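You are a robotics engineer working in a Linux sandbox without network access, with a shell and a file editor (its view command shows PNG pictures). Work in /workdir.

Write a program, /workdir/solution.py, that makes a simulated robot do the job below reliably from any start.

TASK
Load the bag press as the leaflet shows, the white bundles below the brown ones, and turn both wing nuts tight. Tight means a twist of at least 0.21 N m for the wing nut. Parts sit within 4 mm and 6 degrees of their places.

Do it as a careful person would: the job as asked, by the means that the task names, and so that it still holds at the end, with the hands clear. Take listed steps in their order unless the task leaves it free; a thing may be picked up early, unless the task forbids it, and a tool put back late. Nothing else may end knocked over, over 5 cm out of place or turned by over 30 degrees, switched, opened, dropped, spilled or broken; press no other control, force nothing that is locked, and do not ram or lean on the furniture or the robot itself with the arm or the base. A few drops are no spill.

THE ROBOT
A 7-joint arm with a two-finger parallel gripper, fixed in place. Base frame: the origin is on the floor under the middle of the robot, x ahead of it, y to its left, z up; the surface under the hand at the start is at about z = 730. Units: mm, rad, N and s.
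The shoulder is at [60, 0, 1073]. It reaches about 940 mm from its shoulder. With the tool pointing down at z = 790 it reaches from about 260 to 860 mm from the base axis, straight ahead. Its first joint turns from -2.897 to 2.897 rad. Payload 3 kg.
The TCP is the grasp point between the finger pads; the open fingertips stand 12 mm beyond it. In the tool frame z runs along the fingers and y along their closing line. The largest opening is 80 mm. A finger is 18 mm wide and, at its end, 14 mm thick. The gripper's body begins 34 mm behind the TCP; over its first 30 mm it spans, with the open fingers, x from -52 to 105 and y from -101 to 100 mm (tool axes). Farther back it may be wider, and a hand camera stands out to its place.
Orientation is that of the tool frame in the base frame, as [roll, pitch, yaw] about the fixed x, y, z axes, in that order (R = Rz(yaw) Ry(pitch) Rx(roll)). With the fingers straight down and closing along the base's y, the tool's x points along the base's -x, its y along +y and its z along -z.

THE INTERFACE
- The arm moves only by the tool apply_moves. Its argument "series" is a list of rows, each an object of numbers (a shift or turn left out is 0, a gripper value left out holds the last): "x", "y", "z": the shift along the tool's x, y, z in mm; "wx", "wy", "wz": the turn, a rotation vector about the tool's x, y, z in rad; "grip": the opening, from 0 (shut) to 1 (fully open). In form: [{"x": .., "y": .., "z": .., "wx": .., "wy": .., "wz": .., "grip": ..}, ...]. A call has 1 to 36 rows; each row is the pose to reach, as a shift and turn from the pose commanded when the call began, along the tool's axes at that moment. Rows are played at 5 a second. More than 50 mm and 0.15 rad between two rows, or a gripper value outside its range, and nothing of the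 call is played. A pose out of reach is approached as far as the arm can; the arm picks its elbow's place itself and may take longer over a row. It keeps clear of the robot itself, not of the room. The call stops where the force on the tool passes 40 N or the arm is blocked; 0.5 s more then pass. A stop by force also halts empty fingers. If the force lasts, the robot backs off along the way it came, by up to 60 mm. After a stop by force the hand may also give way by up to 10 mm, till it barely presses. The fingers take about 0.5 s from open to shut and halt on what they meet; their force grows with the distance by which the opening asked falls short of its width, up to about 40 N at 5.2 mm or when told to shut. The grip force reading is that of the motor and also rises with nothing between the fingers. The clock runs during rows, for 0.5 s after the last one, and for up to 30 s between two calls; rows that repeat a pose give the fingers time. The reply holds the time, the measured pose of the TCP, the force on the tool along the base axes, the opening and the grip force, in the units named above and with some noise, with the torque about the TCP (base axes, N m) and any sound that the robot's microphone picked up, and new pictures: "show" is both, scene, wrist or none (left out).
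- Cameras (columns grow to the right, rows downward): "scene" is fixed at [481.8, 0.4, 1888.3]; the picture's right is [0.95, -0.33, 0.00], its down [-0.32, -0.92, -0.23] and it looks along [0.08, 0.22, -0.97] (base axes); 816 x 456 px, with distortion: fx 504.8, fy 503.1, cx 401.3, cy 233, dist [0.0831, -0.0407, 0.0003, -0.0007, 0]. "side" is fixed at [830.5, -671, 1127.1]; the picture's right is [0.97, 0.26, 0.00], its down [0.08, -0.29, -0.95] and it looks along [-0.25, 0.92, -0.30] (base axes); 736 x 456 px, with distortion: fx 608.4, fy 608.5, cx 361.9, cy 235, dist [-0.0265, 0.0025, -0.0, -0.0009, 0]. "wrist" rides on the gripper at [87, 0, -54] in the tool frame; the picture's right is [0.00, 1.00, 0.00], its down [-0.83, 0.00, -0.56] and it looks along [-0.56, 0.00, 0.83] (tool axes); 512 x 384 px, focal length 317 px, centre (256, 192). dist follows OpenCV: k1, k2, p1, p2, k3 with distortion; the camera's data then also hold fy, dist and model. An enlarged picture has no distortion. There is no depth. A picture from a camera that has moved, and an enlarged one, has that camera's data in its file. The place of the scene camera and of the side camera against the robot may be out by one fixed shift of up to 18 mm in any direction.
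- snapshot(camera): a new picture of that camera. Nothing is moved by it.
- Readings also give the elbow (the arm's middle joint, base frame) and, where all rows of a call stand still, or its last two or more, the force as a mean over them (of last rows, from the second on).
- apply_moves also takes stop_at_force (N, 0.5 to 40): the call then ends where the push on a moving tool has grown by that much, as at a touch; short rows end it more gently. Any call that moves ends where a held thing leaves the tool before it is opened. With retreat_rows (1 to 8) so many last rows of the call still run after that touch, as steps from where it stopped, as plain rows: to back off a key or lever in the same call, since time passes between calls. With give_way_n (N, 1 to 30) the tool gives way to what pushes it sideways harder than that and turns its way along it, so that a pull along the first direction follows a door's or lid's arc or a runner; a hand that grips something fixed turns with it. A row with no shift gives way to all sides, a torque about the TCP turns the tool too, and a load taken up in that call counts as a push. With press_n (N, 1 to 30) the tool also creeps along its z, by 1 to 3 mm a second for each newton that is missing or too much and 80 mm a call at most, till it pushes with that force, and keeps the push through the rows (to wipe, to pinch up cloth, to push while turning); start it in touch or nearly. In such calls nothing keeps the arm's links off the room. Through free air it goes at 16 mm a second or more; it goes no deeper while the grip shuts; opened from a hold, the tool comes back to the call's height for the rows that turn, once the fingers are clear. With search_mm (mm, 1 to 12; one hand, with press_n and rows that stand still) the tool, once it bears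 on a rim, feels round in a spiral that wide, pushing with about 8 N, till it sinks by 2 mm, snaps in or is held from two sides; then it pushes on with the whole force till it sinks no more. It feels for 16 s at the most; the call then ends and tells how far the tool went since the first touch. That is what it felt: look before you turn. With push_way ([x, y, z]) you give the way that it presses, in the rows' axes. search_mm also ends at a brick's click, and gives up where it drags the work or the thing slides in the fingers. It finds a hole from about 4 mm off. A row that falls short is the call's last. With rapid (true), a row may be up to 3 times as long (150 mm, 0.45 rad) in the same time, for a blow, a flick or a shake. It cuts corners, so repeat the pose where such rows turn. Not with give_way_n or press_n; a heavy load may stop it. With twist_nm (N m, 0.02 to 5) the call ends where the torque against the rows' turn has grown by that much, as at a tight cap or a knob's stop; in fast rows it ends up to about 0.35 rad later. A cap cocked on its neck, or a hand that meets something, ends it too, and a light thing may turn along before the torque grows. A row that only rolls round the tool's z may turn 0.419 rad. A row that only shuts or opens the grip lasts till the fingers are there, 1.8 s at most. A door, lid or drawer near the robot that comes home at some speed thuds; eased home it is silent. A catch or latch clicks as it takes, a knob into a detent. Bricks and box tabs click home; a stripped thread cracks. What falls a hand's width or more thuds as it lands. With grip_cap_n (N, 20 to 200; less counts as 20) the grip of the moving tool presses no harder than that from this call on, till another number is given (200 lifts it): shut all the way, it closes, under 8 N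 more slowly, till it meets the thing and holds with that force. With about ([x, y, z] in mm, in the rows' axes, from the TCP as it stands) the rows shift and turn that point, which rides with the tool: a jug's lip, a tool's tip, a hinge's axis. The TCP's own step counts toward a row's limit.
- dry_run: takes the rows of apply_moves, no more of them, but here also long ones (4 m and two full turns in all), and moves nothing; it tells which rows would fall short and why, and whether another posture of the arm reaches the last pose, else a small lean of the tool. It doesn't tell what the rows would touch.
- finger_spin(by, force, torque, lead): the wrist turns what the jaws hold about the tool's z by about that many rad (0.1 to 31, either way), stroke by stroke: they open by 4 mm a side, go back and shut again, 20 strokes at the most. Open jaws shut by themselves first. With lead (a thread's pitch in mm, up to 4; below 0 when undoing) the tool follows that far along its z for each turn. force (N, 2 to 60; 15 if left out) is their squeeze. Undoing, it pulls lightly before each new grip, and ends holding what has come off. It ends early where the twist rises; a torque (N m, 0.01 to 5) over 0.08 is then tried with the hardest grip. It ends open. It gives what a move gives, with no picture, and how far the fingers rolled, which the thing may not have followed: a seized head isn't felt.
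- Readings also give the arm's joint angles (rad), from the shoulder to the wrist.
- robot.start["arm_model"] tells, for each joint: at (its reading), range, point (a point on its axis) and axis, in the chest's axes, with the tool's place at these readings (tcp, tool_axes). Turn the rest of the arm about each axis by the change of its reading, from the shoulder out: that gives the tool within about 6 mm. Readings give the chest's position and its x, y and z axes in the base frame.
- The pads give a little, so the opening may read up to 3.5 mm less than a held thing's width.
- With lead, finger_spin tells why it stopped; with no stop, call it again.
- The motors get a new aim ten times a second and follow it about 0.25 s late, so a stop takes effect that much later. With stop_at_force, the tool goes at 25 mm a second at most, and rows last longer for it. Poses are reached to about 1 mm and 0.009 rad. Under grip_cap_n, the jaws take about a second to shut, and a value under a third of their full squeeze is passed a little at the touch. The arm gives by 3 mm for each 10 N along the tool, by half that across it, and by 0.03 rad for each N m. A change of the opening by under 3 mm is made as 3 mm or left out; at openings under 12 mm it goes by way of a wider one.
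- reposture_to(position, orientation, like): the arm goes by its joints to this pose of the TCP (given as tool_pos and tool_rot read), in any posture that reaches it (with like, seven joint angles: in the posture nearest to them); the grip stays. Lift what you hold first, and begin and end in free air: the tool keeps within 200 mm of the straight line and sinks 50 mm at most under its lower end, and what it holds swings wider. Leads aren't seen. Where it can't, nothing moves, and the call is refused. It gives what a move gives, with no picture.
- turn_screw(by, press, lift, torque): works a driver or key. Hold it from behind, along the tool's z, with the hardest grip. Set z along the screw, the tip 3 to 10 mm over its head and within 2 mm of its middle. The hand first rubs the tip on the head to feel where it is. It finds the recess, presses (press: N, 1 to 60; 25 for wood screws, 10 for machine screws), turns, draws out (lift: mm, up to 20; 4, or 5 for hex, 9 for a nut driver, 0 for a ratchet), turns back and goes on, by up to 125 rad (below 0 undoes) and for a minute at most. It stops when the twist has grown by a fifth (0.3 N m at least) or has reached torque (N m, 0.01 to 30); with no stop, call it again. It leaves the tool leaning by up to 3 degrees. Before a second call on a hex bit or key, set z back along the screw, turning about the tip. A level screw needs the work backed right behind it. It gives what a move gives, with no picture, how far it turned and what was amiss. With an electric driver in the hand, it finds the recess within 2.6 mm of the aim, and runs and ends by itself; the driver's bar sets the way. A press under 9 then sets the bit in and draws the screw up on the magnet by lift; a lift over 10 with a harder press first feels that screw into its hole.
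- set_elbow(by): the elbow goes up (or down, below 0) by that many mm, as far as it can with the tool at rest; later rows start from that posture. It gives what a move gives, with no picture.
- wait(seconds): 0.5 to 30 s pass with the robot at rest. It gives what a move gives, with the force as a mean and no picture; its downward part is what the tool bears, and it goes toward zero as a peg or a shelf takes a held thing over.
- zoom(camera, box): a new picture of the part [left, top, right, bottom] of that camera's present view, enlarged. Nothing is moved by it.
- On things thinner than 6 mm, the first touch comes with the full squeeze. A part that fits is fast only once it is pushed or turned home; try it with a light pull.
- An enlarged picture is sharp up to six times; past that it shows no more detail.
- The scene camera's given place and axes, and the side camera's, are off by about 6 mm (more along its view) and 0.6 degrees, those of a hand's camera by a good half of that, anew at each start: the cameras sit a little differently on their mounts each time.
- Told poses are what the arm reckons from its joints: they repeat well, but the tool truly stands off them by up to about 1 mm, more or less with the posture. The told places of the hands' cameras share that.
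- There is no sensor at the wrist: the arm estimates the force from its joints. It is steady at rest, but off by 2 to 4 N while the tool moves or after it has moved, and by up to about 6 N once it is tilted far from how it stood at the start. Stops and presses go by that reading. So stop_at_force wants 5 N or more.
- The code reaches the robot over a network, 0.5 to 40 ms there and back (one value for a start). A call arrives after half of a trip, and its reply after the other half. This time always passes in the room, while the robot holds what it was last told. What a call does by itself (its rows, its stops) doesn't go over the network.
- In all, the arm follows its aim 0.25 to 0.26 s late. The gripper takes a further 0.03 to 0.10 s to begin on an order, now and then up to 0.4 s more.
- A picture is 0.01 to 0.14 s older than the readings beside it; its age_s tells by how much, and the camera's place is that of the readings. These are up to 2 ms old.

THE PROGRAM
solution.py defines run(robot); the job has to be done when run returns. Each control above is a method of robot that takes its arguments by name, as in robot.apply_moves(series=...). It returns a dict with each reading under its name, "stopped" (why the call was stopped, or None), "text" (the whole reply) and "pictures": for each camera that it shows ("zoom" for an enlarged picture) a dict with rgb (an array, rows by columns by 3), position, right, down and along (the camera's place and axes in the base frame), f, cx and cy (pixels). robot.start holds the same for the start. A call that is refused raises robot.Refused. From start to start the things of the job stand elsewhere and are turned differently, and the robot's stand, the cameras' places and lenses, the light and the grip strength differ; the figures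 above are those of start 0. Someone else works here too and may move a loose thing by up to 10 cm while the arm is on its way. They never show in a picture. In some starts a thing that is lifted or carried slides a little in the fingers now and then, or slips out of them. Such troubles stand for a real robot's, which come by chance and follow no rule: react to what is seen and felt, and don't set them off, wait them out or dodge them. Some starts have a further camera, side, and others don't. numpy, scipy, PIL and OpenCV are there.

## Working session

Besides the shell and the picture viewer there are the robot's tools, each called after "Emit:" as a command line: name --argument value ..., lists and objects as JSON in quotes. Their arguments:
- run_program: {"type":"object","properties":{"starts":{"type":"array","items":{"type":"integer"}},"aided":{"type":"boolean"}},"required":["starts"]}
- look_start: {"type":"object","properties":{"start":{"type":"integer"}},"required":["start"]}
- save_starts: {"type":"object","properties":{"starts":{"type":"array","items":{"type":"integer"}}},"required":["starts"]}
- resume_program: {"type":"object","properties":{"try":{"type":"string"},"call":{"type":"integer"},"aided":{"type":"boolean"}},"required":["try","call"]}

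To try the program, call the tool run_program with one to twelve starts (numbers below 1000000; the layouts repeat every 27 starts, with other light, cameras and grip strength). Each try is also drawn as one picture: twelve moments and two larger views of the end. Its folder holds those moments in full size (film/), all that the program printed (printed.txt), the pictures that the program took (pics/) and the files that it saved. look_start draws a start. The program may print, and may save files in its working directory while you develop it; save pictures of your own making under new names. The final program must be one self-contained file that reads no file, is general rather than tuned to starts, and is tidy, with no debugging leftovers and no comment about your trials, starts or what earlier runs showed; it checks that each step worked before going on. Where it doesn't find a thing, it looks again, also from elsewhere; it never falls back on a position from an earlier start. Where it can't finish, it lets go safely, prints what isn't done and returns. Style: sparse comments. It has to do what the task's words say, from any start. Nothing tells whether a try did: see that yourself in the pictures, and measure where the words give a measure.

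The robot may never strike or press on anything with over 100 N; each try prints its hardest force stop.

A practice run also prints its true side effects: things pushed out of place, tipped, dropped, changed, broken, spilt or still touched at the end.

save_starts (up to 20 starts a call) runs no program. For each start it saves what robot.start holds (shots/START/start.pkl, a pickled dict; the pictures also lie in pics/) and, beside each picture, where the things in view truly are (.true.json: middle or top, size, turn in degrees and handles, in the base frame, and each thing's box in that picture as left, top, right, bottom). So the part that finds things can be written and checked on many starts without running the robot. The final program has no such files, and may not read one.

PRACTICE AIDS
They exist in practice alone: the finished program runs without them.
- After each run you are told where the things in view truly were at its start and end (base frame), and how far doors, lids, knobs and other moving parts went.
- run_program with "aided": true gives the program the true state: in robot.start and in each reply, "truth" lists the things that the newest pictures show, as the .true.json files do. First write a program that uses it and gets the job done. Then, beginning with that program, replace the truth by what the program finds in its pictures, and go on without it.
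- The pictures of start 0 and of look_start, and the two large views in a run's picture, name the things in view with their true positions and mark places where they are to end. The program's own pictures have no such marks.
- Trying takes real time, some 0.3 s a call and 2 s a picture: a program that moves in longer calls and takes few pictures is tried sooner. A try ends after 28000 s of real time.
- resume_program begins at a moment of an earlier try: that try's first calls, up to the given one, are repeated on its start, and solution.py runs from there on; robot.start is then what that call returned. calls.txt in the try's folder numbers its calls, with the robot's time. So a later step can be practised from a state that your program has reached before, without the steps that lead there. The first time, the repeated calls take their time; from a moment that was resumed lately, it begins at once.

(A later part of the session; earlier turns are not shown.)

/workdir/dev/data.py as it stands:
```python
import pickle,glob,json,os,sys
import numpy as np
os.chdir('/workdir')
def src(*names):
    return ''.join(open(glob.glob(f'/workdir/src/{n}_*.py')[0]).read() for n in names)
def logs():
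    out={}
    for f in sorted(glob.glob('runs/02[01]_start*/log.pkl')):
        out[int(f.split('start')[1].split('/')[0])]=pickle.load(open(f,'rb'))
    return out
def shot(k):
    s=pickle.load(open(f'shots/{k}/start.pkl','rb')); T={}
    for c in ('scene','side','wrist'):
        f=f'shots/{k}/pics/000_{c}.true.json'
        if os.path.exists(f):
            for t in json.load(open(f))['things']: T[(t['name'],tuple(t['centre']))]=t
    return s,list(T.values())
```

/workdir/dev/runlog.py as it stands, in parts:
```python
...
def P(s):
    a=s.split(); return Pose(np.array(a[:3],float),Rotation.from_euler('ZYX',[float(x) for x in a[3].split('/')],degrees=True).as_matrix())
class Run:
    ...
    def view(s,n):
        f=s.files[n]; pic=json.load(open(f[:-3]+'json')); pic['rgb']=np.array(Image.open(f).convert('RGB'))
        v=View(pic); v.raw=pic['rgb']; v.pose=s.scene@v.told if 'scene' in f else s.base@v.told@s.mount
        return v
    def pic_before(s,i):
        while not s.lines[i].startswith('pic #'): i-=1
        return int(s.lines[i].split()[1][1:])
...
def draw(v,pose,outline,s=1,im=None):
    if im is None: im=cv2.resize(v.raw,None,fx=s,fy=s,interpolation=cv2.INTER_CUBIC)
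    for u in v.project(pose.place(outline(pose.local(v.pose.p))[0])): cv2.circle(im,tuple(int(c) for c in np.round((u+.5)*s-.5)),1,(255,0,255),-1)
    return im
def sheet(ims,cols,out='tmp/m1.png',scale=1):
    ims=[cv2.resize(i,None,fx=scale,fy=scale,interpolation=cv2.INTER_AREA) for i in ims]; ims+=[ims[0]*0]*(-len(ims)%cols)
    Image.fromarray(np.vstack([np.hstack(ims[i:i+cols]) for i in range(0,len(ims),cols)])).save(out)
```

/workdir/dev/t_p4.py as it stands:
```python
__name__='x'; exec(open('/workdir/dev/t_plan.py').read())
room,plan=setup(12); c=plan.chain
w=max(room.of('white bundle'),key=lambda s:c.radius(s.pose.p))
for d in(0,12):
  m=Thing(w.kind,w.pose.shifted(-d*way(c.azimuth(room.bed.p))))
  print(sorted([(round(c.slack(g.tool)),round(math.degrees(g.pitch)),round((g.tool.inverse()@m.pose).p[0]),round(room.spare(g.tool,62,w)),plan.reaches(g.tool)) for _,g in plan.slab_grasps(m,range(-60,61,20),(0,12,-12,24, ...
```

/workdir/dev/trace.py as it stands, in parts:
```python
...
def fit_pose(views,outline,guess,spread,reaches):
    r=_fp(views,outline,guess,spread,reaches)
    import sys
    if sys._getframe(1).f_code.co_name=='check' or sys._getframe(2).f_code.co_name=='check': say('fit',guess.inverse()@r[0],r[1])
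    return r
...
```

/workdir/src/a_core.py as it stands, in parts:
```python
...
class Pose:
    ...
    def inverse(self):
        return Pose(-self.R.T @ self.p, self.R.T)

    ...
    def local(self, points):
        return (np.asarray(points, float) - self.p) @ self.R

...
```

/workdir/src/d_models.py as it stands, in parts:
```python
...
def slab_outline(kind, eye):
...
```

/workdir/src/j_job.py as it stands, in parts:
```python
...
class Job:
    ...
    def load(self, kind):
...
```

```bash
cd /workdir; dev/lg 023_start2 . 190 | awk '/> fit_washer/{p=1} p' | head -110
```

```text
> fit_washer -1 #283
> measure_metal metal<352.4 683.0 738.0 137.8>1.00 #283
< measure_metal washer<347.2 687.5 743.3 0.0/0.5/2.0>0.92
> pick washer<347.2 687.5 743.3 0.0/0.5/2.0>0.92 G<347.2 687.5 756.1 h-22.2/0.0>40 #289
= settle <347.2 687.5 788.1 h-22.2/0.0> <347.7 687.5 787.3 h-22.2/0.1>
> check washer<347.2 687.5 743.3 0.0/0.5/2.0>0.92 3 #295
fit <-0.8 0.2 2.0 0.0/-0.3/-1.6> 0.97
> take washer<347.2 687.5 743.3 0.0/0.5/2.0>0.92 G<347.2 687.5 756.1 h-22.2/0.0>40 #296
= lower 756.05 8 -> True <347.1 687.5 758.1 h-22.2/0.1> F [-2.8, -2.0, 3.7] T 0.09 op 40.20 
= grip 0 -> 28.80 <347.3 687.8 758.2 h-22.2/-0.0> F [-2.0, -1.0, 2.9] T 0.08 op 28.80 
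> hold_over [<539.0 393.0 860.1 0.0> <539.0 393.0 860.1 15.0> <539.0 393.0 860.1 30.0> <539.0 393.0 860.1 45.0> +20] 3 #299
truth held washer [-1.1, 0.3, -2.6] -42.72 2
= in_hand -> [<0.5 -0.3 1.4 0.0/6.7/0.1> 0.45]
= settle <539.1 393.5 890.0 h-52.2/1.2> <539.6 393.7 889.9 h-52.4/1.1>
< hold_over <539.1 393.5 875.0 h-52.2/1.2>
= lower 876.01 8 -> False <539.5 393.7 883.3 h-52.4/1.1> F [-2.2, -2.5, -1.7] T 0.21 op 28.80 2: the force on the tool chang
!! fit_washer the washer doesn't go down
> recover #307
> set_down <347.2 687.5 756.1 h-22.2/0.0> #307
= lower 756.05 7 -> True <346.6 689.0 758.2 h-21.9/-0.2> F [-3.0, -0.6, 4.3] T 0.01 op 28.80 
= grip 42.80 -> 42.80 <346.8 688.8 758.2 h-21.9/-0.2> F [-2.7, 0.3, 3.8] T -0.02 op 42.80 
< set_down washer<346.8 688.9 743.3 0.3/0.7/2.2>1.00
= grip 80 -> 79.80 <346.5 687.7 925.3 h-21.9/-0.2> F [-2.2, -2.3, 1.3] T 0.06 op 79.80 
> fit_washer -1 #315
> measure_metal washer<346.8 688.9 743.3 0.3/0.7/2.2>1.00 #315
< measure_metal washer<346.0 688.4 742.7 0.0/0.7/2.8>0.86
> pick washer<346.0 688.4 742.7 0.0/0.7/2.8>0.86 G<346.0 688.4 755.5 h-12.2/0.0>40 #321
= settle <346.0 688.4 787.5 h-12.2/0.0> <346.5 688.9 787.1 h-12.4/0.1>
> check washer<346.0 688.4 742.7 0.0/0.7/2.8>0.86 3 #328
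fit <0.1 0.3 -0.2 0.0/-0.4/-0.6> 0.43
> take washer<346.0 688.4 742.7 0.0/0.7/2.8>0.86 G<346.0 688.4 755.5 h-12.2/0.0>40 #329
= lower 755.49 8 -> False <346.3 688.8 758.2 h-12.4/0.1> F [-2.2, -0.4, 2.3] T 0.02 op 39.80 3: the force on the tool chang
!! take the hand met something over the washer
> recover #330
= grip 80 -> 79.80 <346.1 689.1 925.1 h-12.4/0.1> F [-2.5, 0.4, -0.4] T 0.02 op 79.80 
> fit_washer -1 #332
> measure_metal washer<346.0 688.4 742.7 0.0/0.7/2.8>0.86 #332
< measure_metal washer<345.9 688.4 743.4 0.0/0.4/2.0>0.92
> pick washer<345.9 688.4 743.4 0.0/0.4/2.0>0.92 G<345.9 688.4 756.2 h-12.2/0.0>40 #338
= settle <345.9 688.4 788.2 h-12.2/0.0> <346.0 688.5 787.9 h-12.2/0.1>
> check washer<345.9 688.4 743.4 0.0/0.4/2.0>0.92 3 #341
fit <-0.6 0.3 1.9 0.0/-0.2/-1.5> 0.96
> take washer<345.9 688.4 743.4 0.0/0.4/2.0>0.92 G<345.9 688.4 756.2 h-12.2/0.0>40 #342
= lower 756.22 8 -> True <345.7 688.8 757.9 h-12.2/0.1> F [-3.1, -2.3, 3.3] T 0.17 op 40.00 
= grip 0 -> 28.10 <346.0 689.2 757.9 h-12.2/0.1> F [-3.1, -2.5, 4.4] T 0.18 op 28.10 
> hold_over [<539.0 393.0 860.1 0.0> <539.0 393.0 860.1 15.0> <539.0 393.0 860.1 30.0> <539.0 393.0 860.1 45.0> +20] 3 #345
truth held washer [-0.8, -0.0, -1.9] -42.90 2
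= in_hand -> [<0.2 -0.1 0.9 -0.0/6.8/0.1> 0.43]
= settle <539.0 393.5 889.5 h-42.2/1.0> <539.0 393.9 889.7 h-42.2/0.8>
< hold_over <539.0 393.5 874.5 h-42.2/1.0>
= lower 875.55 8 -> True <538.9 393.9 874.8 h-42.2/0.8> F [-2.7, -1.2, -0.1] T 0.12 op 28.10 
= grip 42.10 -> 42.10 <539.0 393.9 874.9 h-42.2/0.8> F [-2.4, -0.7, 0.3] T 0.13 op 42.10 
> fit_washer 1 #356
> measure_metal metal<352.4 683.0 738.0 137.8>1.00 #356
< measure_metal nut<363.4 695.9 738.9 -167.7/59.6/50.6>0.42
> measure_metal metal<319.1 713.3 738.0 137.8>1.00 #361
< measure_metal washer<306.6 726.4 741.9 0.0/1.0/2.6>0.87
> pick washer<306.6 726.4 741.9 0.0/1.0/2.6>0.87 G<306.6 726.4 754.7 h-40.0/0.0>40 #367
= settle <306.6 726.4 786.7 h-40.0/0.0> <306.5 726.9 786.4 h-40.0/0.1>
> check washer<306.6 726.4 741.9 0.0/1.0/2.6>0.87 3 #373
fit <0.1 -0.2 -0.3 0.0/-0.5/-0.8> 0.44
> take washer<306.6 726.4 741.9 0.0/1.0/2.6>0.87 G<306.6 726.4 754.7 h-40.0/0.0>40 #374
= lower 754.65 8 -> False <306.6 727.1 758.1 h-40.0/0.1> F [-4.0, 0.3, 1.3] T 0.22 op 40.00 3: the force on the tool chang
!! take the hand met something over the washer
> recover #375
= grip 80 -> 80.00 <306.1 726.8 925.0 h-40.0/0.1> F [-3.6, 1.4, -1.8] T 0.08 op 80.00 
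> fit_washer 1 #377
> measure_metal washer<306.6 726.4 741.9 0.0/1.0/2.6>0.87 #377
< measure_metal washer<307.0 726.1 742.2 0.0/1.0/2.9>0.86
> pick washer<307.0 726.1 742.2 0.0/1.0/2.9>0.86 G<307.0 726.1 755.0 h7.8/0.0>40 #383
= settle <307.0 726.1 787.0 h7.8/0.0> <307.3 725.7 786.8 h7.4/0.1>
> check washer<307.0 726.1 742.2 0.0/1.0/2.9>0.86 3 #390
fit <-1.0 0.3 2.4 0.0/-0.2/-2.1> 0.92
> take washer<307.0 726.1 742.2 0.0/1.0/2.9>0.86 G<307.0 726.1 755.0 h7.8/0.0>40 #391
= lower 755.02 8 -> True <306.3 726.1 755.4 h7.4/0.1> F [-3.6, -1.2, 0.7] T 0.16 op 40.00 
= grip 0 -> 29.00 <306.3 726.1 755.4 h7.4/0.1> F [-3.9, -0.6, 0.4] T 0.14 op 29.00 
> hold_over [<381.2 540.5 860.1 0.0> <381.2 540.5 860.1 15.0> <381.2 540.5 860.1 30.0> <381.2 540.5 860.1 45.0> +20] 3 #394
truth held washer [-1.4, -0.7, -3.9] -44.25 3
= in_hand -> [<-0.3 0.4 0.0 -0.0/-1.1/-0.7> 0.40]
= settle <380.4 541.1 888.2 h-7.6/0.7> <380.6 541.1 888.1 h-7.5/0.7>
< hold_over <380.4 541.1 873.2 h-7.6/0.7>
= lower 874.24 8 -> True <380.6 541.7 874.6 h-7.5/0.7> F [-3.0, -1.1, -1.3] T 0.11 op 29.00 
= grip 43.00 -> 43.00 <380.6 541.6 874.6 h-7.5/0.7> F [-3.0, -1.1, -1.1] T 0.12 op 43.00 
> start_nut -1 #403
= find_studs <459.9 466.9 730.1 136.9>
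> stand_nut #409
> measure_metal nut<363.4 695.9 738.9 -167.7/59.6/50.6>0.42 #409
> measure_metal metal<162.1 748.7 744.0 0.0>0.46 #411
< measure_metal nut<167.7 751.0 735.7 -106.0/89.1/93.5>0.79
> pick nut<167.7 751.0 735.7 -106.0/89.1/93.5>0.79 G<149.8 757.4 746.5 h-19.5/30.0>62 #416
= settle <149.8 757.4 778.5 h-19.5/30.0> <149.9 757.2 778.6 h-19.4/30.2>
> check nut<167.7 751.0 735.7 -106.0/89.1/93.5>0.79 3 #423
fit <-1.4 0.1 0.3 0.1/-0.4/-0.1> 0.75
> take nut<167.7 751.0 735.7 -106.0/89.1/93.5>0.79 G<149.8 757.4 746.5 h-19.5/30.0>62 #424
= lower 746.49 8 -> True <150.2 756.6 746.3 h-19.3/30.1> F [-3.4, 0.2, 1.9] T 0.26 op 62.10 
= grip 0 -> 49.00 <150.2 756.6 746.3 h-19.3/30.1> F [-3.4, -0.2, 2.1] T 0.27 op 49.00 
> set_down <116.3 577.2 755.9 h-40.0/-28.0> #427
= lower 755.88 7 -> True <117.0 577.7 755.3 h-40.1/-28.0> F [-2.9, 0.0, -1.8] T 0.00 op 49.00 
= grip 63.00 -> 63.00 <117.0 577.7 755.3 h-40.1/-28.0> F [-3.0, 0.1, -1.3] T -0.01 op 63.00 
< set_down nut<117.5 577.3 734.1 140.4/31.9/0.3>1.00
> measure_metal nut<117.5 577.3 734.1 140.4/31.9/0.3>1.00 #433
< measure_metal nut<119.8 573.8 728.4 141.9/1.8/1.9>0.52
< stand_nut [nut<119.8 573.8 728.4 141.9/1.8/1.9>0.52 G<119.7 574.7 747.4 h-38.1/0.0>62]
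> pick nut<119.8 573.8 728.4 141.9/1.8/1.9>0.52 G<119.7 574.7 747.4 h-38.1/0.0>62 #439
= settle <119.7 574.7 779.4 h-38.1/0.0> <119.4 575.2 778.7 h-38.4/0.0>
> check nut<119.8 573.8 728.4 141.9/1.8/1.9>0.52 3 #445
fit <-0.2 -0.3 1.5 1.0/0.2/-0.7> 0.60
> take nut<119.8 573.8 728.4 141.9/1.8/1.9>0.52 G<119.7 574.7 747.4 h-38.1/0.0>62 #446
= lower 747.40 8 -> True <119.6 574.5 747.4 h-38.5/0.0> F [-3.5, -1.5, 2.3] T 0.01 op 62.10 
= grip 0 -> 49.20 <119.5 574.5 747.5 h-38.5/0.0> F [-3.5, -1.4, 2.4] T 0.01 op 49.20 
```

```bash
cd /workdir; python3 dev/t_p3.py; python3 dev/t_p4.py
```

```text
11 813.87073798239 75.43682988134844
[(np.float64(-0.8), 12, 56, 'leaflet', np.float64(9.1)), (np.float64(-0.8), -12, -56, 'leaflet', np.float64(9.1)), (np.float64(-6.0), 24, 48, 'leaflet', np.float64(9.1)), (np.float64(-6.1), 24, 30, 'leaflet', np.float64(9.5)), (np.float64(-6.1), -24, -30, 'leaflet', np.float64(9.5)), (np.float64(-10.7), 34, 41, 'leaflet', np.float64(9.1))]
12 855.2013579128602 -64.05096647466188
[]
[(-6, 34, 41, -5, False), (-11, 24, 48, 1, False), (-11, -24, -48, -1, False), (-12, 34, 24, -5, False), (-17, 24, 30, 1, False), (-17, -24, -30, -1, False)]
[(4, 34, 41, -4, True), (0, 24, 48, 1, True), (0, -24, -48, -1, True), (-1, 34, 24, -5, False), (-6, 24, 30, 1, False), (-6, -24, -30, -1, False)]
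```

```bash
cd /workdir; for k in 022_start0 023_start2 023_start4 023_start5 023_start7 023_start8; do echo == $k; dev/lg $k '^= adjust' 200 | tail -1;  dev/lg $k '^< measure_metal' 120 | sed 's/< measure_metal//' | head -9 | paste -sd' '; done; ls runs/023_start2; cat runs/023_start2/printed.txt | head
```

```text
== 022_start0
= adjust [[0 .] [0 .] [-1 .] [-1 .] +6] 2 -> 0.20 <448.8 343.3 730.1 138.3> <-0.2 -2.0 1.8 -0.3/-0.0/0.0> <0.5 0.5 -0.1 0.0>
 washer<360.1 570.9 745.1 0.0/0.1/1.2>0.92  washer<317.9 605.8 744.9 0.0/0.0/1.3>0.93  nut<389.0 793.9 740.1 -93.1/87.3/106.0>0.76  nut<177.4 494.1 738.8 -28.4/87.4/93.6>0.78  nut<179.7 505.1 739.1 -4.4/87.0/96.2>0.77  nut<176.9 487.6 729.8 99.7/1.5/-0.9>0.62  nut<442.3 496.1 739.5 -74.5/87.4/-93.7>0.83  nut<177.6 486.2 729.6 139.8/1.9/0.5>0.62
== 023_start2
= adjust [[0 .] [0 .] [-1 .] [-1 .] +6] 2 -> 0.29 <459.6 466.7 730.1 136.9> <-1.1 -0.2 3.0 0.1/0.1/0.5> <0.0 -0.8 -0.0 0.0>
 washer<347.2 687.5 743.3 0.0/0.5/2.0>0.92  washer<346.0 688.4 742.7 0.0/0.7/2.8>0.86  washer<345.9 688.4 743.4 0.0/0.4/2.0>0.92  nut<363.4 695.9 738.9 -167.7/59.6/50.6>0.42  washer<306.6 726.4 741.9 0.0/1.0/2.6>0.87  washer<307.0 726.1 742.2 0.0/1.0/2.9>0.86  nut<167.7 751.0 735.7 -106.0/89.1/93.5>0.79  nut<119.8 573.8 728.4 141.9/1.8/1.9>0.52  nut<425.5 774.1 737.2 -67.3/88.7/86.3>0.65
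== 023_start4
= adjust [[0 .] [0 .] [-1 .] [-1 .] +6] 2 -> 0.13 <370.3 372.0 730.1 135.0> <0.4 -4.4 -0.0 0.2/-0.1/0.1> <0.3 0.9 0.2 0.0>
 washer<244.0 589.5 746.0 0.0/0.2/0.1>0.95  nut<275.0 582.6 740.0 -150.2/68.7/76.3>0.37  washer<207.6 631.2 745.0 0.0/0.6/0.7>0.96  nut<385.0 502.8 739.1 -84.0/87.6/118.4>0.79  nut<18.7 537.1 739.6 -57.5/87.6/111.5>0.82  nut<13.6 537.9 729.4 159.5/1.4/-1.7>0.65  nut<280.1 748.6 738.8 -108.1/88.0/-96.0>0.80  nut<3.9 532.6 730.0 22.7/-1.0/0.8>0.64  nut<-57.1 579.0 730.1 159.2/1.8/1.0>0.64
== 023_start5
= adjust [[0 .] [0 .] [-1 .] [-1 .] +6] 2 -> 0.18 <489.4 359.9 730.0 114.1> <-0.6 -1.3 -3.0 -0.3/0.1/-0.1> <0.2 -0.7 -0.0 0.0>
 washer<380.0 543.8 745.5 0.0/-0.0/0.8>0.84  nut<369.1 559.8 746.0 91.5/65.6/145.6>0.43  washer<345.9 586.7 745.0 0.0/0.2/0.8>0.94  nut<368.4 558.8 744.3 59.9/69.5/112.5>0.42  nut<138.3 543.7 742.7 91.4/71.6/122.9>0.39  nut<180.7 526.8 740.6 -120.5/67.9/89.8>0.47  nut<177.8 521.1 738.8 69.0/68.0/-80.0>0.48  nut<180.4 525.7 741.9 -130.1/66.7/79.7>0.44  nut<186.4 536.4 738.8 -128.3/70.1/80.0>0.43
== 023_start7
= adjust [[0 .] [0 .] [-1 .] [-1 .] +6] 2 -> 0.17 <543.2 -52.2 730.0 97.4> <2.1 -3.9 -7.5 0.1/0.0/0.2> <-0.6 -0.6 0.1 0.0>
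 washer<632.1 183.4 746.4 -0.0/0.1/-0.2>0.94  nut<649.5 156.9 738.6 169.2/68.4/82.8>0.53  washer<636.9 238.4 745.5 -0.0/-0.4/0.4>0.97  nut<649.7 156.7 738.4 166.5/67.5/79.7>0.52  nut<651.2 156.7 735.3 165.8/67.4/78.0>0.52  nut<650.5 156.9 736.7 167.0/68.2/79.2>0.50  nut<650.3 157.1 737.5 165.3/67.3/77.6>0.46  nut<632.4 158.4 738.7 5.6/68.1/-79.1>0.52  nut<449.2 -363.6 741.9 -7.3/82.4/-28.4>0.50
== 023_start8
= adjust [[0 .] [0 .] [-1 .] [-1 .] +6] 2 -> 0.16 <403.4 345.8 730.0 127.2> <3.0 -1.1 -4.1 -0.1/0.1/-0.4> <-0.9 0.4 0.0 0.0>
 washer<312.0 544.8 744.9 0.0/0.4/1.6>0.91  washer<273.3 584.0 745.2 0.0/0.3/0.9>0.94  nut<391.5 532.5 739.6 -134.0/87.3/93.7>0.77  nut<347.4 741.8 739.6 -16.5/87.1/91.0>0.79  nut<100.4 501.9 730.2 100.2/1.3/-2.1>0.63  nut<315.6 616.2 739.5 -145.7/87.3/-115.5>0.85  nut<100.1 499.2 743.3 173.4/62.6/-177.0>0.72  nut<85.2 499.1 743.4 -170.5/63.3/-170.8>0.70  nut<85.1 498.8 744.1 -170.5/62.6/-170.0>0.72
calls.txt
film
film.png
log.txt
pics
printed.txt
solution.py
```

```bash
cd /workdir; for k in 022_start0 023_start1 023_start2 023_start3 023_start4 023_start5 023_start6 023_start7 023_start8; do echo == $k; dev/lg $k . 150 | grep -A7 -B2 -E 'STOP' | grep -vE 'key|= grip 80|recover|slabs_in' | head -40; dev/lg $k '!! check' ; done 2>&1 | head -80; grep -n -B3 -A1 'left the' runs/023_start4/calls.txt | cut -c1-200 | head -30
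```

```text
== 022_start0
== 023_start1
== 023_start2
!! check the white bundle isn't where it was
== 023_start3
== 023_start4
= lower 743.50 8 -> True <448.7 177.9 743.4 h45.4/-0.2> F [1.9, -0.9, 0.0] T 0.13 op 67.90 
= grip 0 -> 55.70 <448.7 177.8 743.4 h45.5/-0.4> F [1.3, -0.4, 0.1] T 0.05 op 55.70 
STOP #81 stopped in row 4: the held thing left the tool; the commanded pose is now the measured one
!! take stopped in row 4: the held thing left the tool; the commanded pose is now the measured one
> load board #83
> measure_slab board<593.7 180.2 730.0 40.3>0.97 #83
< measure_slab board<594.3 180.6 730.0 40.3>0.97
--
= lower 743.50 8 -> True <651.2 84.2 743.7 h-134.8/0.0> F [0.3, 0.1, 2.0] T 0.16 op 67.60 
= grip 0 -> 55.70 <651.3 84.3 743.7 h-134.7/0.0> F [-1.5, 0.4, 5.0] T 0.02 op 55.70 
STOP #227 stopped in row 6: the held thing left the tool; the commanded pose is now the measured one
!! take stopped in row 6: the held thing left the tool; the commanded pose is now the measured one
> load board #228
= read_scene . leaflet<598.1 566.0 730.0 -45.4>0.97 board<637.7 71.8 730.0 45.3>0.86 brown bundle<-50.3 608.1 730.0 155.7>0.78 beam<445.0 575.1 730.0 
> measure_slab board<637.7 71.8 730.0 45.3>0.86 #231
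--
= grip 0 -> 49.50 <-57.4 578.7 749.3 h-20.4/0.1> F [1.2, -0.2, 1.4] T 0.16 op 49.50 
> hold_over [<294.0 447.9 872.1 -120.4/1.7/0.7>] 3 #555
STOP #556 stopped in row 6: the held thing left the tool; the commanded pose is now the measured one
!! hold_over stopped in row 6: the held thing left the tool; the commanded pose is now the measured one
> start_nut 1 #557
> stand_nut #557
= read_scene . leaflet<586.1 580.0 730.0 -45.4>0.98 rest<196.0 647.1 730.0 129.8>0.82 metal<984.1 18.0 744.0 0.0>0.29 metal<102.1 550.0 744.0 0.0>0.21
!! check the nut isn't where it was
== 023_start5
!! check the nut isn't where it was
== 023_start6
== 023_start7
!! check the board isn't where it was
== 023_start8
= lower 743.50 8 -> True <700.1 174.8 743.4 h-134.7/-0.1> F [0.2, -0.5, 2.1] T 0.06 op 67.50 
= grip 0 -> 55.50 <700.1 174.8 743.4 h-134.7/-0.1> F [-0.4, -0.4, 3.2] T -0.04 op 55.50 
STOP #209 stopped in row 3: the held thing left the tool; the commanded pose is now the measured one
!! take stopped in row 3: the held thing left the tool; the commanded pose is now the measured one
> load board #211
= read_scene . leaflet<588.3 536.7 730.0 -52.8>0.98 brown bundle<65.0 679.4 730.0 90.5>0.93 board<685.2 163.6 730.0 45.1>0.92 beam<527.2 454.0 730.0 1
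> measure_slab board<685.2 163.6 730.0 45.1>0.92 #215
--
= grip 0 -> 49.10 <378.3 546.1 746.9 h-47.5/35.0> F [-0.3, -0.3, 5.9] T 0.35 op 49.10 
> set_down <591.4 95.5 754.3 h-100.0/-28.0> #376
STOP #377 stopped in row 4: the held thing left the tool; the commanded pose is now the measured one
!! set_down stopped in row 4: the held thing left the tool; the commanded pose is now the measured one
> start_nut -1 #378
= find_studs <403.2 345.7 730.0 127.2>
> stand_nut #382
> measure_metal metal<344.3 730.7 744.0 0.0>0.46 #382
--
= lower 743.60 8 -> True <100.9 499.3 743.5 h179.7/0.1> F [2.2, -1.1, 2.3] T 0.19 op 62.10 
= grip 0 -> 49.10 <100.9 499.3 743.4 h179.7/0.1> F [2.3, -1.1, 2.4] T 0.19 op 49.10 
STOP #678 stopped in row 5: the held thing left the tool; the commanded pose is now the measured one
!! take stopped in row 5: the held thing left the tool; the commanded pose is now the measured one
> start_nut 1 #680
> stand_nut #680
> measure_metal metal<948.3 -195.3 744.0 0.0>0.29 #680
> measure_metal metal<940.3 -95.3 744.0 0.0>0.26 #685
!! check the white bundle isn't where it was
!! check the nut isn't where it was
```

```bash
cd /workdir; for k in 022_start0 023_start1 023_start2 023_start3 023_start4 023_start5 023_start6 023_start7 023_start8; do dev/lg $k '^FINAL' 330; done; cat dev/t_bun.py | head -30; python3 - <<'E'
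import json
t=json.load(open('/workdir/shots/3/pics/000_scene.true.json'))
print(t.keys())
for x in t['things']: print({k:v for k,v in x.items() if k!='box'})
E
```

```text
FINAL nut(-517,-149,739,0) nut(-519,-55,739,0) bea(-5,163,741,26) was(-267,95,748,0) was(-213,104,748,0) whi(1,1,752,0) boa(0,1,765,0) whi(-1,0,778,0) boa(0,1,791,0) bro(0,1,804,0) boa(-1,1,817,0) bro(-1,1,830,0)
FINAL whi(2,1,751,0) boa(-1,1,764,0) whi(-1,1,776,1) boa(-1,1,789,0) bro(-1,1,802,0) boa(-1,1,815,0) bro(-1,1,828,1) bea(-1,1,846,0) was(-108,-0,859,-0) was(108,2,859,-0) nut(108,1,874,-0) nut(-108,-2,874,-0)
FINAL bro(-199,-5,738,86) nut(-189,294,739,0) nut(-264,270,739,-0) bea(11,179,741,9) was(-237,143,748,-0) was(-183,135,748,-0) whi(1,1,752,-1) boa(0,1,765,0) whi(-1,0,778,-1) boa(0,0,791,-1) bro(-1,1,804,-1) boa(0,0,817,0)
FINAL whi(-1,2,751,0) boa(-1,1,764,0) whi(0,0,776,-1) boa(1,1,789,0) bro(0,1,802,0) boa(1,1,815,0) bro(0,1,827,0) bea(0,1,846,0) was(-107,1,859,-0) was(109,-0,859,-0) nut(108,-1,874,0) nut(-108,1,874,0)
FINAL nut(-195,108,739,-0) nut(-101,132,739,0) whi(1,1,752,0) boa(-1,1,765,0) whi(1,1,778,0) boa(-1,-1,791,0) bro(0,0,804,1) boa(0,0,817,0) bro(-1,0,830,0) bea(0,0,849,0) was(-107,-0,862,0) was(108,-1,862,-0)
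FINAL nut(-443,22,739,0) nut(-183,71,739,0) bea(-253,212,741,-2) was(-304,125,748,0) was(-249,128,748,0) whi(2,1,752,0) boa(-1,1,765,0) whi(0,0,778,1) boa(1,1,791,0) bro(0,0,804,0) boa(1,-1,817,0) bro(1,-0,830,0)
FINAL nut(-439,59,739,-0) nut(-475,-97,739,-0) whi(1,2,752,0) boa(0,1,765,1) whi(0,1,778,0) boa(1,-0,791,1) bro(-1,1,804,1) boa(1,1,817,0) bro(1,1,830,0) bea(1,1,849,0) was(-108,-2,862,-0) was(108,1,862,-0)
FINAL nut(-368,-127,743,0) whi(1,2,752,0) boa(-2,1,765,0) whi(1,2,778,0) boa(-1,1,791,0) bro(1,1,804,0) boa(-1,1,817,0) bro(-0,1,830,0) bea(-1,1,849,0) was(-109,0,862,-0) was(108,0,862,-0) nut(108,0,877,-0)
__name__='x'; exec(open('/workdir/dev/t_cal.py').read())
from PIL import Image
L=logs(); C=pickle.load(open('tmp/cal.pkl','rb')); ims=[]
for k,log in list(L.items())[:4]:
    bp,bR,cp,cR=C[k]; c=Pose(cp,cR); T=log[0]['truth']
    bias=np.mean([camera_pose(l['pic']).p-Pose(l['p'],l['R']).place([86.6,0,-54.3]) for l in log[1:]],0)
    for l in log[1:]:
        tag=l['tag']
        if 'bundle' not in tag: continue
        v=View(l['pic'],c)
        t=min([t for t in T if t['name']==tag],key=lambda t:np.linalg.norm(v.project(np.array(t['centre']))-v.size/2))
        P=Pose(at_height(t['centre'],746)+bias,yawed(radians(t['yaw'])))
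        if P.local(v.pose.p)[0]<0: P=P@Pose(np.zeros(3),yawed(pi))
        x,y=np.meshgrid(np.arange(-100,100,.45),np.arange(-42,42,.45))
        im=sample(np.float32(l['pic']['rgb']),v.project(P.place(np.dstack([x,y,0*x])))).clip(0,255).astype(np.uint8)
        for a in(-80,-13,13,80):
            for b in(-27,27): cv2.circle(im,(int((a+100)/.45),int((b+42)/.45)),2,(255,0,255),-1)
        ims.append(im)
Image.fromarray(np.vstack([np.hstack(ims[i:i+4]) for i in range(0,16,4)])).save('tmp/m1.png')
dict_keys(['time_s', 'things'])
{'name': 'press bed', 'centre': [405.0, 423.0, 801.0], 'size': [270.0, 90.0, 143.0], 'yaw': -41.0, 'tilt': 0, 'foot_top_z': [730.0, 872.0]}
{'name': 'white bag bundle', 'centre': [168.0, 577.0, 738.0], 'size': [160.0, 54.0, 16.0], 'yaw': 48.0, 'tilt': 0, 'foot_top_z': [730.0, 746.0]}
{'name': 'press board', 'centre': [632.0, 364.0, 735.0], 'size': [256.0, 56.0, 10.0], 'yaw': 46.0, 'tilt': 0, 'foot_top_z': [730.0, 740.0]}
{'name': 'white bag bundle', 'centre': [289.0, 379.0, 738.0], 'size': [160.0, 54.0, 16.0], 'yaw': 131.0, 'tilt': 0, 'foot_top_z': [730.0, 746.0]}
{'name': 'press board', 'centre': [637.0, 245.0, 735.0], 'size': [256.0, 56.0, 10.0], 'yaw': 50.0, 'tilt': 0, 'foot_top_z': [730.0, 740.0]}
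{'name': 'brown bag bundle', 'centre': [252.0, 550.0, 738.0], 'size': [160.0, 54.0, 16.0], 'yaw': 45.0, 'tilt': 0, 'foot_top_z': [730.0, 746.0]}
{'name': 'press board', 'centre': [747.0, 60.0, 735.0], 'size': [256.0, 56.0, 10.0], 'yaw': -7.0, 'tilt': 0, 'foot_top_z': [730.0, 740.0]}
{'name': 'brown bag bundle', 'centre': [76.0, 757.0, 738.0], 'size': [160.0, 54.0, 16.0], 'yaw': 119.0, 'tilt': 0, 'foot_top_z': [730.0, 746.0]}
{'name': 'press beam', 'centre': [531.0, 551.0, 741.0], 'size': [256.0, 56.0, 22.0], 'yaw': 148.0, 'tilt': 0, 'foot_top_z': [730.0, 752.0]}
{'name': 'washer', 'centre': [320.0, 686.0, 748.0], 'size': [30.0, 29.0, 4.0], 'yaw': -48.0, 'tilt': 0, 'foot_top_z': [746.0, 750.0]}
{'name': 'washer', 'centre': [356.0, 645.0, 748.0], 'size': [30.0, 29.0, 4.0], 'yaw': -48.0, 'tilt': 0, 'foot_top_z': [746.0, 750.0]}
{'name': 'wing nut', 'centre': [455.0, 769.0, 739.0], 'size': [18.0, 50.0, 26.0], 'yaw': 169.0, 'tilt': 90, 'foot_top_z': [730.0, 748.0]}
{'name': 'wing nut', 'centre': [383.0, 800.0, 739.0], 'size': [18.0, 50.0, 26.0], 'yaw': -84.0, 'tilt': 90, 'foot_top_z': [730.0, 748.0]}
```

```bash
cd /workdir; cat > dev/t_top.py <<'E'
exec(open('/workdir/dev/runlog.py').read())
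ims=[]
for name,k in (('023_start3',1),('023_start7',2),('023_start6',3),('023_start2',0)):
    r=Run(name)
    idx=[i for i,l in enumerate(r.lines) if l.startswith('= top_slab') and 'bundle' in l]
    i=idx[k]; v=r.view(r.pic_before(i)); print(r.lines[i])
    j=max(j for j in range(i) if r.lines[j].startswith('= find_studs')  or r.lines[j].startswith('= adjust'))
    bed=P(re.findall(r'<([^>]*)>',r.lines[j].split('->')[1])[0])
    pose=bed@P(re.findall(r'<([^>]*)>',r.lines[i].split('->')[1])[0])
    ims.append(draw(v,pose,lambda e:slab_outline('white bundle',e),2)[60:700,250:800])
sheet(ims,4,scale=.8)
E
python3 dev/t_top.py
```

```text
= top_slab white bundle -> white bundle<2.3 0.2 39.8 -0.1/0.0/0.0>0.83
= top_slab brown bundle -> brown bundle<2.4 -0.5 65.8 0.1/0.0/0.0>0.78
= top_slab brown bundle -> brown bundle<-2.2 -0.1 91.9 -0.3/0.0/0.0>0.73
= top_slab white bundle -> white bundle<-0.4 -0.6 13.9 -0.3/0.0/0.0>0.74
```

View /workdir/tmp/m1.png

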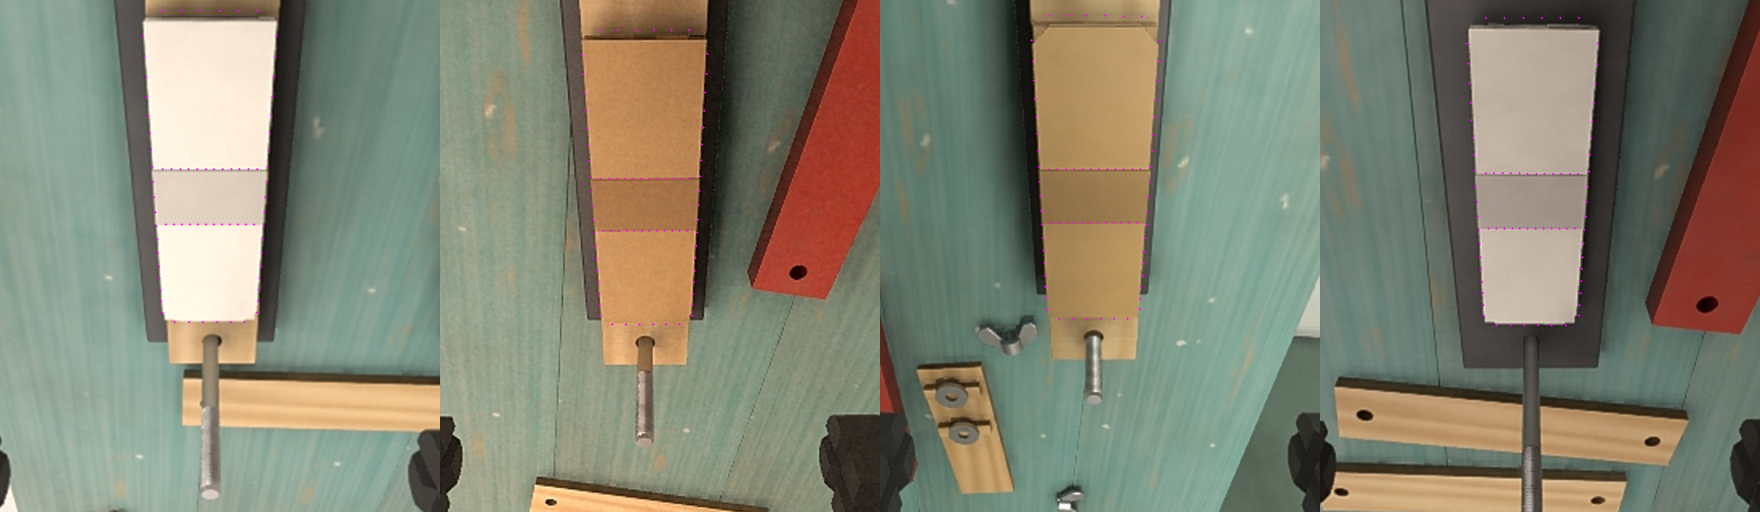

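```bash
cd /workdir; cat > dev/t_top.py <<'E'
exec(open('/workdir/dev/runlog.py').read())
def part(which):
    def o(eye):
        p,t=slab_outline('white bundle',eye)
        band=np.abs(np.abs(p[:,0])-15)<1e-6; band&=np.abs(t[:,1])>.9
        near=(p[:,0]*np.sign(eye[0])>79); far=(p[:,0]*np.sign(eye[0])<-79)
        side=np.abs(t[:,0])>.9
        m=side|{'band':band,'near':near,'far':far,'ends':near|far}[which]
        return p[m],t[m]
    return o
def xs(v,pose):
    s=np.sign(pose.local(v.pose.p)[0])
    return ' '.join('%s %5.1f'%(w,s*(pose.inverse()@fit_pose([v],part(w),pose,[4,4,.01,0,0,.03],[3,2,1.5,1.2])[0]).p[0]) for w in('band','near','far'))+' eye %4.0f'%pose.local(v.pose.p)[0]
for name in('023_start3','023_start7','023_start6','023_start2','023_start4'):
    r=Run(name); print(name)
    for i,l in enumerate(r.lines):
        if l.startswith('< measure_slab') and 'bundle' in l:
            pose=P(re.findall(r'<([^<>]*)>',l)[0]); a=xs(r.view(r.pic_before(i)),pose)
        if l.startswith('= top_slab') and 'bundle' in l:
            j=max(j for j in range(i) if r.lines[j].startswith('= find_studs')  or r.lines[j].startswith('= adjust'))
            bed=P(re.findall(r'<([^>]*)>',r.lines[j].split('->')[1])[0])
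            rel=P(re.findall(r'<([^>]*)>',l.split('->')[1])[0])
            print(' ',l[11:16],a,'| TOP %5.1f'%rel.p[0],xs(r.view(r.pic_before(i)),bed@rel))
E
python3 dev/t_top.py
```

```text
023_start3
  white band  -0.2 near   0.4 far   0.5 eye  117 | TOP   0.1 band  -0.2 near   0.4 far   0.3 eye  118
  white band  -0.2 near  -1.7 far   0.4 eye  118 | TOP   2.3 band  -0.2 near   1.6 far   0.4 eye  115
  brown band  -0.3 near  -1.9 far   0.4 eye -118 | TOP   0.3 band  -0.3 near   0.4 far   0.2 eye -118
023_start7
  white band   0.2 near  -0.0 far   1.1 eye  122 | TOP  -0.1 band   0.1 near   0.8 far   0.9 eye  125
  white band   0.1 near  -0.1 far   1.1 eye  124 | TOP   0.3 band   0.2 near  -2.1 far   1.0 eye -124
  brown band   0.1 near   2.0 far   1.1 eye  124 | TOP   2.4 band   0.1 near   1.3 far   1.0 eye  122
  brown band   0.2 near   1.5 far   1.0 eye  123 | TOP  -1.8 band   0.1 near   0.5 far   1.0 eye -122
023_start6
  white band  -0.1 near  -0.1 far   1.0 eye  119 | TOP  -0.5 band  -0.3 near  -0.0 far   0.3 eye  120
  white band  -0.2 near   0.0 far   0.8 eye  120 | TOP   0.3 band  -0.3 near  -2.6 far   0.5 eye -120
  brown band  -0.2 near  -0.2 far   0.9 eye  120 | TOP   0.4 band  -0.3 near  -1.5 far   0.8 eye -118
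  brown band  -0.1 near  -2.2 far   0.8 eye  117 | TOP  -2.2 band  -0.2 near  -1.8 far   1.0 eye -117
023_start2
  white band  -0.2 near   1.1 far   1.1 eye  114 | TOP  -0.4 band  -0.3 near  -2.1 far   1.1 eye  115
  white band  -0.2 near   0.9 far   1.2 eye  117 | TOP  -0.2 band  -0.3 near   1.1 far   1.1 eye -116
  brown band  -0.2 near   1.4 far   1.1 eye  115 | TOP  -0.0 band  -0.3 near   0.6 far   1.5 eye -115
  brown band  -0.3 near   0.9 far   1.2 eye  115 | TOP  -0.8 band  -0.4 near   0.1 far   1.2 eye -115
023_start4
  white band  -0.1 near  -1.8 far   0.3 eye -119 | TOP   0.1 band   0.1 near  -1.7 far   0.7 eye -120
  white band  -0.2 near   0.2 far   0.7 eye  120 | TOP  -0.3 band  -0.0 near  -1.9 far   0.6 eye -120
  brown band  -0.1 near   1.9 far   0.5 eye  120 | TOP   0.2 band  -0.0 near   0.9 far   0.7 eye -121
  brown band  -0.0 near  -2.0 far   0.8 eye -119 | TOP  -1.0 band   0.0 near   0.5 far   0.6 eye -119
```

```bash
cd /workdir; for k in 023_start4 023_start2; do dev/lg $k . 190 | awk '/> start_nut/{p=1} p' | grep -E 'roll|nut_on|> screw|< screw|tighten|= lower 87|= lower 88' | sed 's/= roll//; s/= nut_on//; s/ #[0-9]*//' | cut -c1-135| tail -42; done
```

```text
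= lower 878.07 8 -> True <295.8 447.9 878.3 h48.8/0.1> F [1.6, -0.5, 1.5] T 0.12 op 61.90 
 3.14 0.75 0.15 -> True <295.0 447.6 877.8 h-131.4/0.0> F [0.2, 0.4, 2.9] T 0.10 op 17.70 
> screw -1 1 0.15
 -1 5.29 864.07 -> nut<447.8 293.8 863.8 113.4/0.9/-0.2>0.59
= lower 878.07 8 -> True <447.8 293.6 877.7 h23.1/0.2> F [2.3, -1.3, 0.9] T 0.22 op 61.90 
 3.14 0.75 0.15 -> True <447.7 294.8 877.2 h-156.8/0.0> F [1.1, 4.4, 1.6] T -0.01 op 17.70 
> screw 1 1 0.15
 1 5.73 864.07 -> nut<296.0 447.3 864.2 138.7/0.8/-0.0>0.54
= lower 878.07 8 -> True <295.9 447.6 878.3 h48.7/0.0> F [2.8, -1.4, 1.1] T 0.13 op 61.60 
 3.14 0.75 0.15 -> True <295.5 447.7 877.4 h-131.3/0.1> F [-1.0, 0.6, 2.4] T 0.17 op 17.70 
> screw -1 1 0.15
 -1 5.29 864.07 -> nut<448.1 293.6 864.2 113.5/0.6/-0.1>0.58
= lower 878.07 8 -> True <448.3 293.9 877.7 h23.8/0.2> F [2.4, -1.1, 1.6] T 0.12 op 61.60 
 3.14 0.75 0.15 -> True <447.3 294.1 876.9 h-156.1/-0.2> F [0.2, 3.0, 0.9] T 0.22 op 17.70 
> screw 1 1 0.15
 1 5.73 864.07 -> nut<296.1 447.2 864.8 138.9/0.5/-0.0>0.54
= lower 878.07 8 -> True <295.6 448.2 877.6 h48.7/-0.4> F [2.1, -0.9, 0.8] T 0.11 op 61.60 
 3.14 0.75 0.15 -> True <295.3 447.8 876.9 h-130.8/0.2> F [2.6, -0.4, 1.8] T 0.10 op 17.70 
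> screw -1 1 0.15
 -1 5.29 864.07 -> nut<448.5 293.0 865.4 115.1>0.62
= lower 878.07 8 -> True <448.6 292.9 878.0 h24.9/-0.1> F [2.6, -1.8, 0.5] T 0.27 op 62.10 
 3.14 0.75 0.15 -> True <447.7 294.0 877.4 h-154.7/0.0> F [1.0, 2.6, 1.2] T 0.31 op 17.70 
> screw 1 1 0.15
 1 5.73 864.07 -> nut<297.1 447.0 864.6 141.3/0.4/0.0>0.59
= lower 878.07 8 -> True <297.4 447.0 878.4 h51.4/0.4> F [2.1, -1.3, 0.9] T 0.06 op 61.40 
 3.14 0.75 0.15 -> False <296.1 448.1 878.0 h-102.5/-0.3> F [2.1, 0.2, 2.2] T 0.53 op 17.90 20: the torque grew by the amo
< screw 2.60
> screw -1 1 0.15
 -1 5.29 864.07 -> nut<448.7 293.0 864.5 151.9/0.1/-0.1>0.61
= lower 878.07 8 -> True <448.5 293.5 877.2 h-118.1/0.0> F [3.0, -2.3, 2.4] T 0.10 op 62.10 
 2.35 0.56 0.15 -> False <447.8 294.0 877.9 h-155.9/0.1> F [1.6, -0.3, -0.1] T 0.52 op 17.90 7: the torque grew by the amou
< screw 0.65
> screw 1 1 0.15
 1 5.73 864.07 -> nut<296.9 447.3 864.4 24.9/0.0/0.1>0.59
= lower 878.07 8 -> True <296.7 447.7 877.9 h-65.4/0.3> F [2.8, -0.9, 0.3] T 0.12 op 61.60 
 2.76 0.66 0.15 -> False <295.7 447.9 877.9 h-102.5/0.1> F [1.7, -1.2, 0.7] T 0.43 op 17.90 7: the torque grew by the amou
< screw 0.63
> screw -1 1 0.15
 -1 5.29 864.07 -> nut<448.4 293.4 862.9 152.0/0.6/0.3>0.61
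= lower 878.07 8 -> True <448.1 293.6 877.7 h-117.9/-0.2> F [1.8, -1.1, 0.0] T 0.05 op 62.10 
 2.33 0.56 0.15 -> False <448.0 294.2 877.9 h-155.5/0.0> F [0.6, -1.7, 0.9] T 0.46 op 17.90 6: the torque grew by the amou
< screw 0.62
= lower 878.07 8 -> True <382.9 539.8 877.6 h45.7/-0.0> F [-3.2, -0.3, 0.0] T 0.10 op 61.90 
 3.14 0.75 0.15 -> True <381.2 540.1 877.0 h-134.3/-0.0> F [-5.5, -0.7, 0.8] T 0.13 op 17.70 
> screw -1 1 0.15
 -1 5.33 864.07 -> nut<539.6 391.3 864.5 114.8/1.3/-0.4>0.59
= lower 878.07 8 -> True <540.0 391.5 878.5 h24.8/0.1> F [-2.4, -0.6, 1.4] T 0.10 op 61.90 
 3.14 0.75 0.15 -> True <538.2 392.0 877.5 h-155.3/0.1> F [-5.9, 2.8, 0.3] T 0.15 op 17.50 
> screw 1 1 0.15
 1 5.68 864.07 -> nut<383.0 540.0 864.8 135.4/1.0/-0.2>0.55
= lower 878.07 8 -> True <382.3 539.6 878.0 h45.4/0.2> F [-3.2, -0.2, 1.8] T 0.12 op 61.90 
 3.14 0.75 0.15 -> True <381.8 540.4 877.2 h-134.8/0.1> F [-6.2, -0.1, 2.0] T 0.15 op 17.50 
> screw -1 1 0.15
 -1 5.33 864.07 -> nut<539.8 391.0 864.0 114.5/1.2/-0.3>0.58
= lower 878.07 8 -> True <539.6 391.1 877.8 h24.6/0.0> F [-3.2, -1.2, 1.6] T 0.14 op 62.10 
 3.14 0.75 0.15 -> True <538.8 391.5 877.3 h-155.4/0.0> F [-7.1, 0.7, 1.2] T 0.11 op 17.50 
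> screw 1 1 0.15
 1 5.68 864.07 -> nut<383.5 539.5 864.8 135.1/0.9/-0.2>0.53
= lower 878.07 8 -> True <383.5 539.9 878.1 h45.1/-0.2> F [-3.3, -0.6, 1.7] T 0.14 op 62.30 
 3.14 0.75 0.15 -> True <381.8 539.7 877.6 h-134.4/-0.1> F [-7.3, 0.2, 0.1] T 0.14 op 17.50 
> screw -1 1 0.15
 -1 5.33 864.07 -> nut<540.4 390.2 865.0 114.3/0.7/-0.1>0.56
= lower 878.07 8 -> True <540.5 390.4 877.8 h24.0/0.0> F [-2.4, 0.4, 0.1] T 0.10 op 62.10 
 3.14 0.75 0.15 -> True <538.5 391.3 877.4 h-155.8/0.1> F [-8.4, -1.0, 1.5] T 0.12 op 17.50 
> screw 1 1 0.15
 1 5.68 864.07 -> nut<384.1 539.0 865.3 136.2/0.7/0.1>0.55
= lower 878.07 8 -> True <384.3 539.3 878.2 h46.1/0.1> F [-4.0, -1.0, 0.8] T -0.08 op 61.90 
 3.14 0.75 0.15 -> False <382.5 538.9 877.6 h-91.6/0.1> F [-4.8, 2.1, -0.3] T 0.16 op 17.50 17: the torque grew by the amo
< screw 2.21
> screw -1 1 0.15
 -1 5.33 864.07 -> nut<540.7 390.0 865.0 115.2/0.4/0.0>0.58
= lower 878.07 8 -> True <540.1 389.7 878.5 h25.1/0.3> F [-3.9, -0.8, 0.0] T 0.05 op 62.10 
 3.14 0.75 0.15 -> False <539.5 391.2 878.5 h-22.5/-0.2> F [-4.9, 2.3, -0.8] T 0.54 op 17.70 8: the torque grew by the amou
< screw 0.78
> screw 1 1 0.15
 1 5.68 864.07 -> nut<384.1 539.1 863.8 -1.0/-0.7/-0.3>0.53
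= lower 878.07 8 -> True <384.3 539.2 878.3 h-90.9/-0.0> F [-3.5, 0.4, -0.8] T 0.04 op 61.90 
 2.39 0.57 0.15 -> False <382.8 540.1 878.1 h171.8/-0.0> F [-6.2, -0.5, 0.5] T 0.44 op 17.70 13: the torque grew by the amo
< screw 1.57
> screw -1 1 0.15
 -1 5.33 864.07 -> nut<540.7 389.9 864.4 104.4/0.7/0.1>0.56
= lower 878.07 8 -> True <540.1 389.8 878.0 h14.4/-0.1> F [-3.1, -0.9, 0.3] T 0.13 op 62.10 
 3.14 0.75 0.15 -> False <539.3 390.9 878.6 h-22.9/0.2> F [-3.0, 0.4, 0.0] T 0.56 op 17.70 6: the torque grew by the amou
< screw 0.60
```

View /workdir/shots/12/pics/000_scene.png

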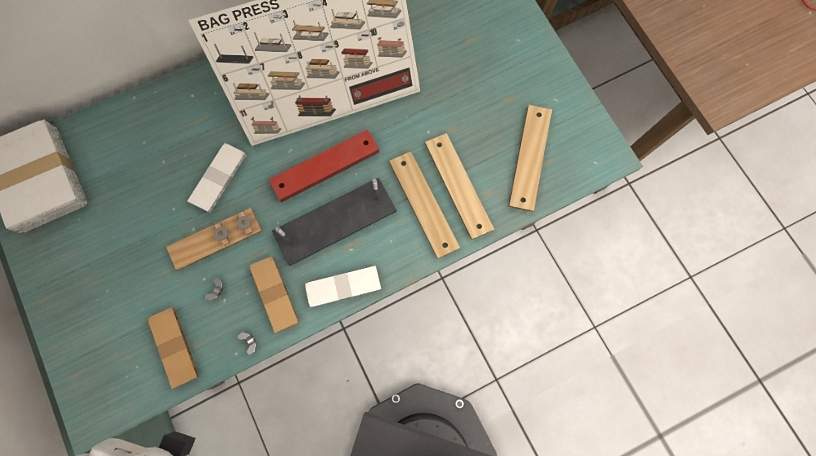

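```bash
cd /workdir; python3 dev/t_p3.py >/dev/null; cp tmp/m1.png tmp/m2.png
```

```text
(no output)
```

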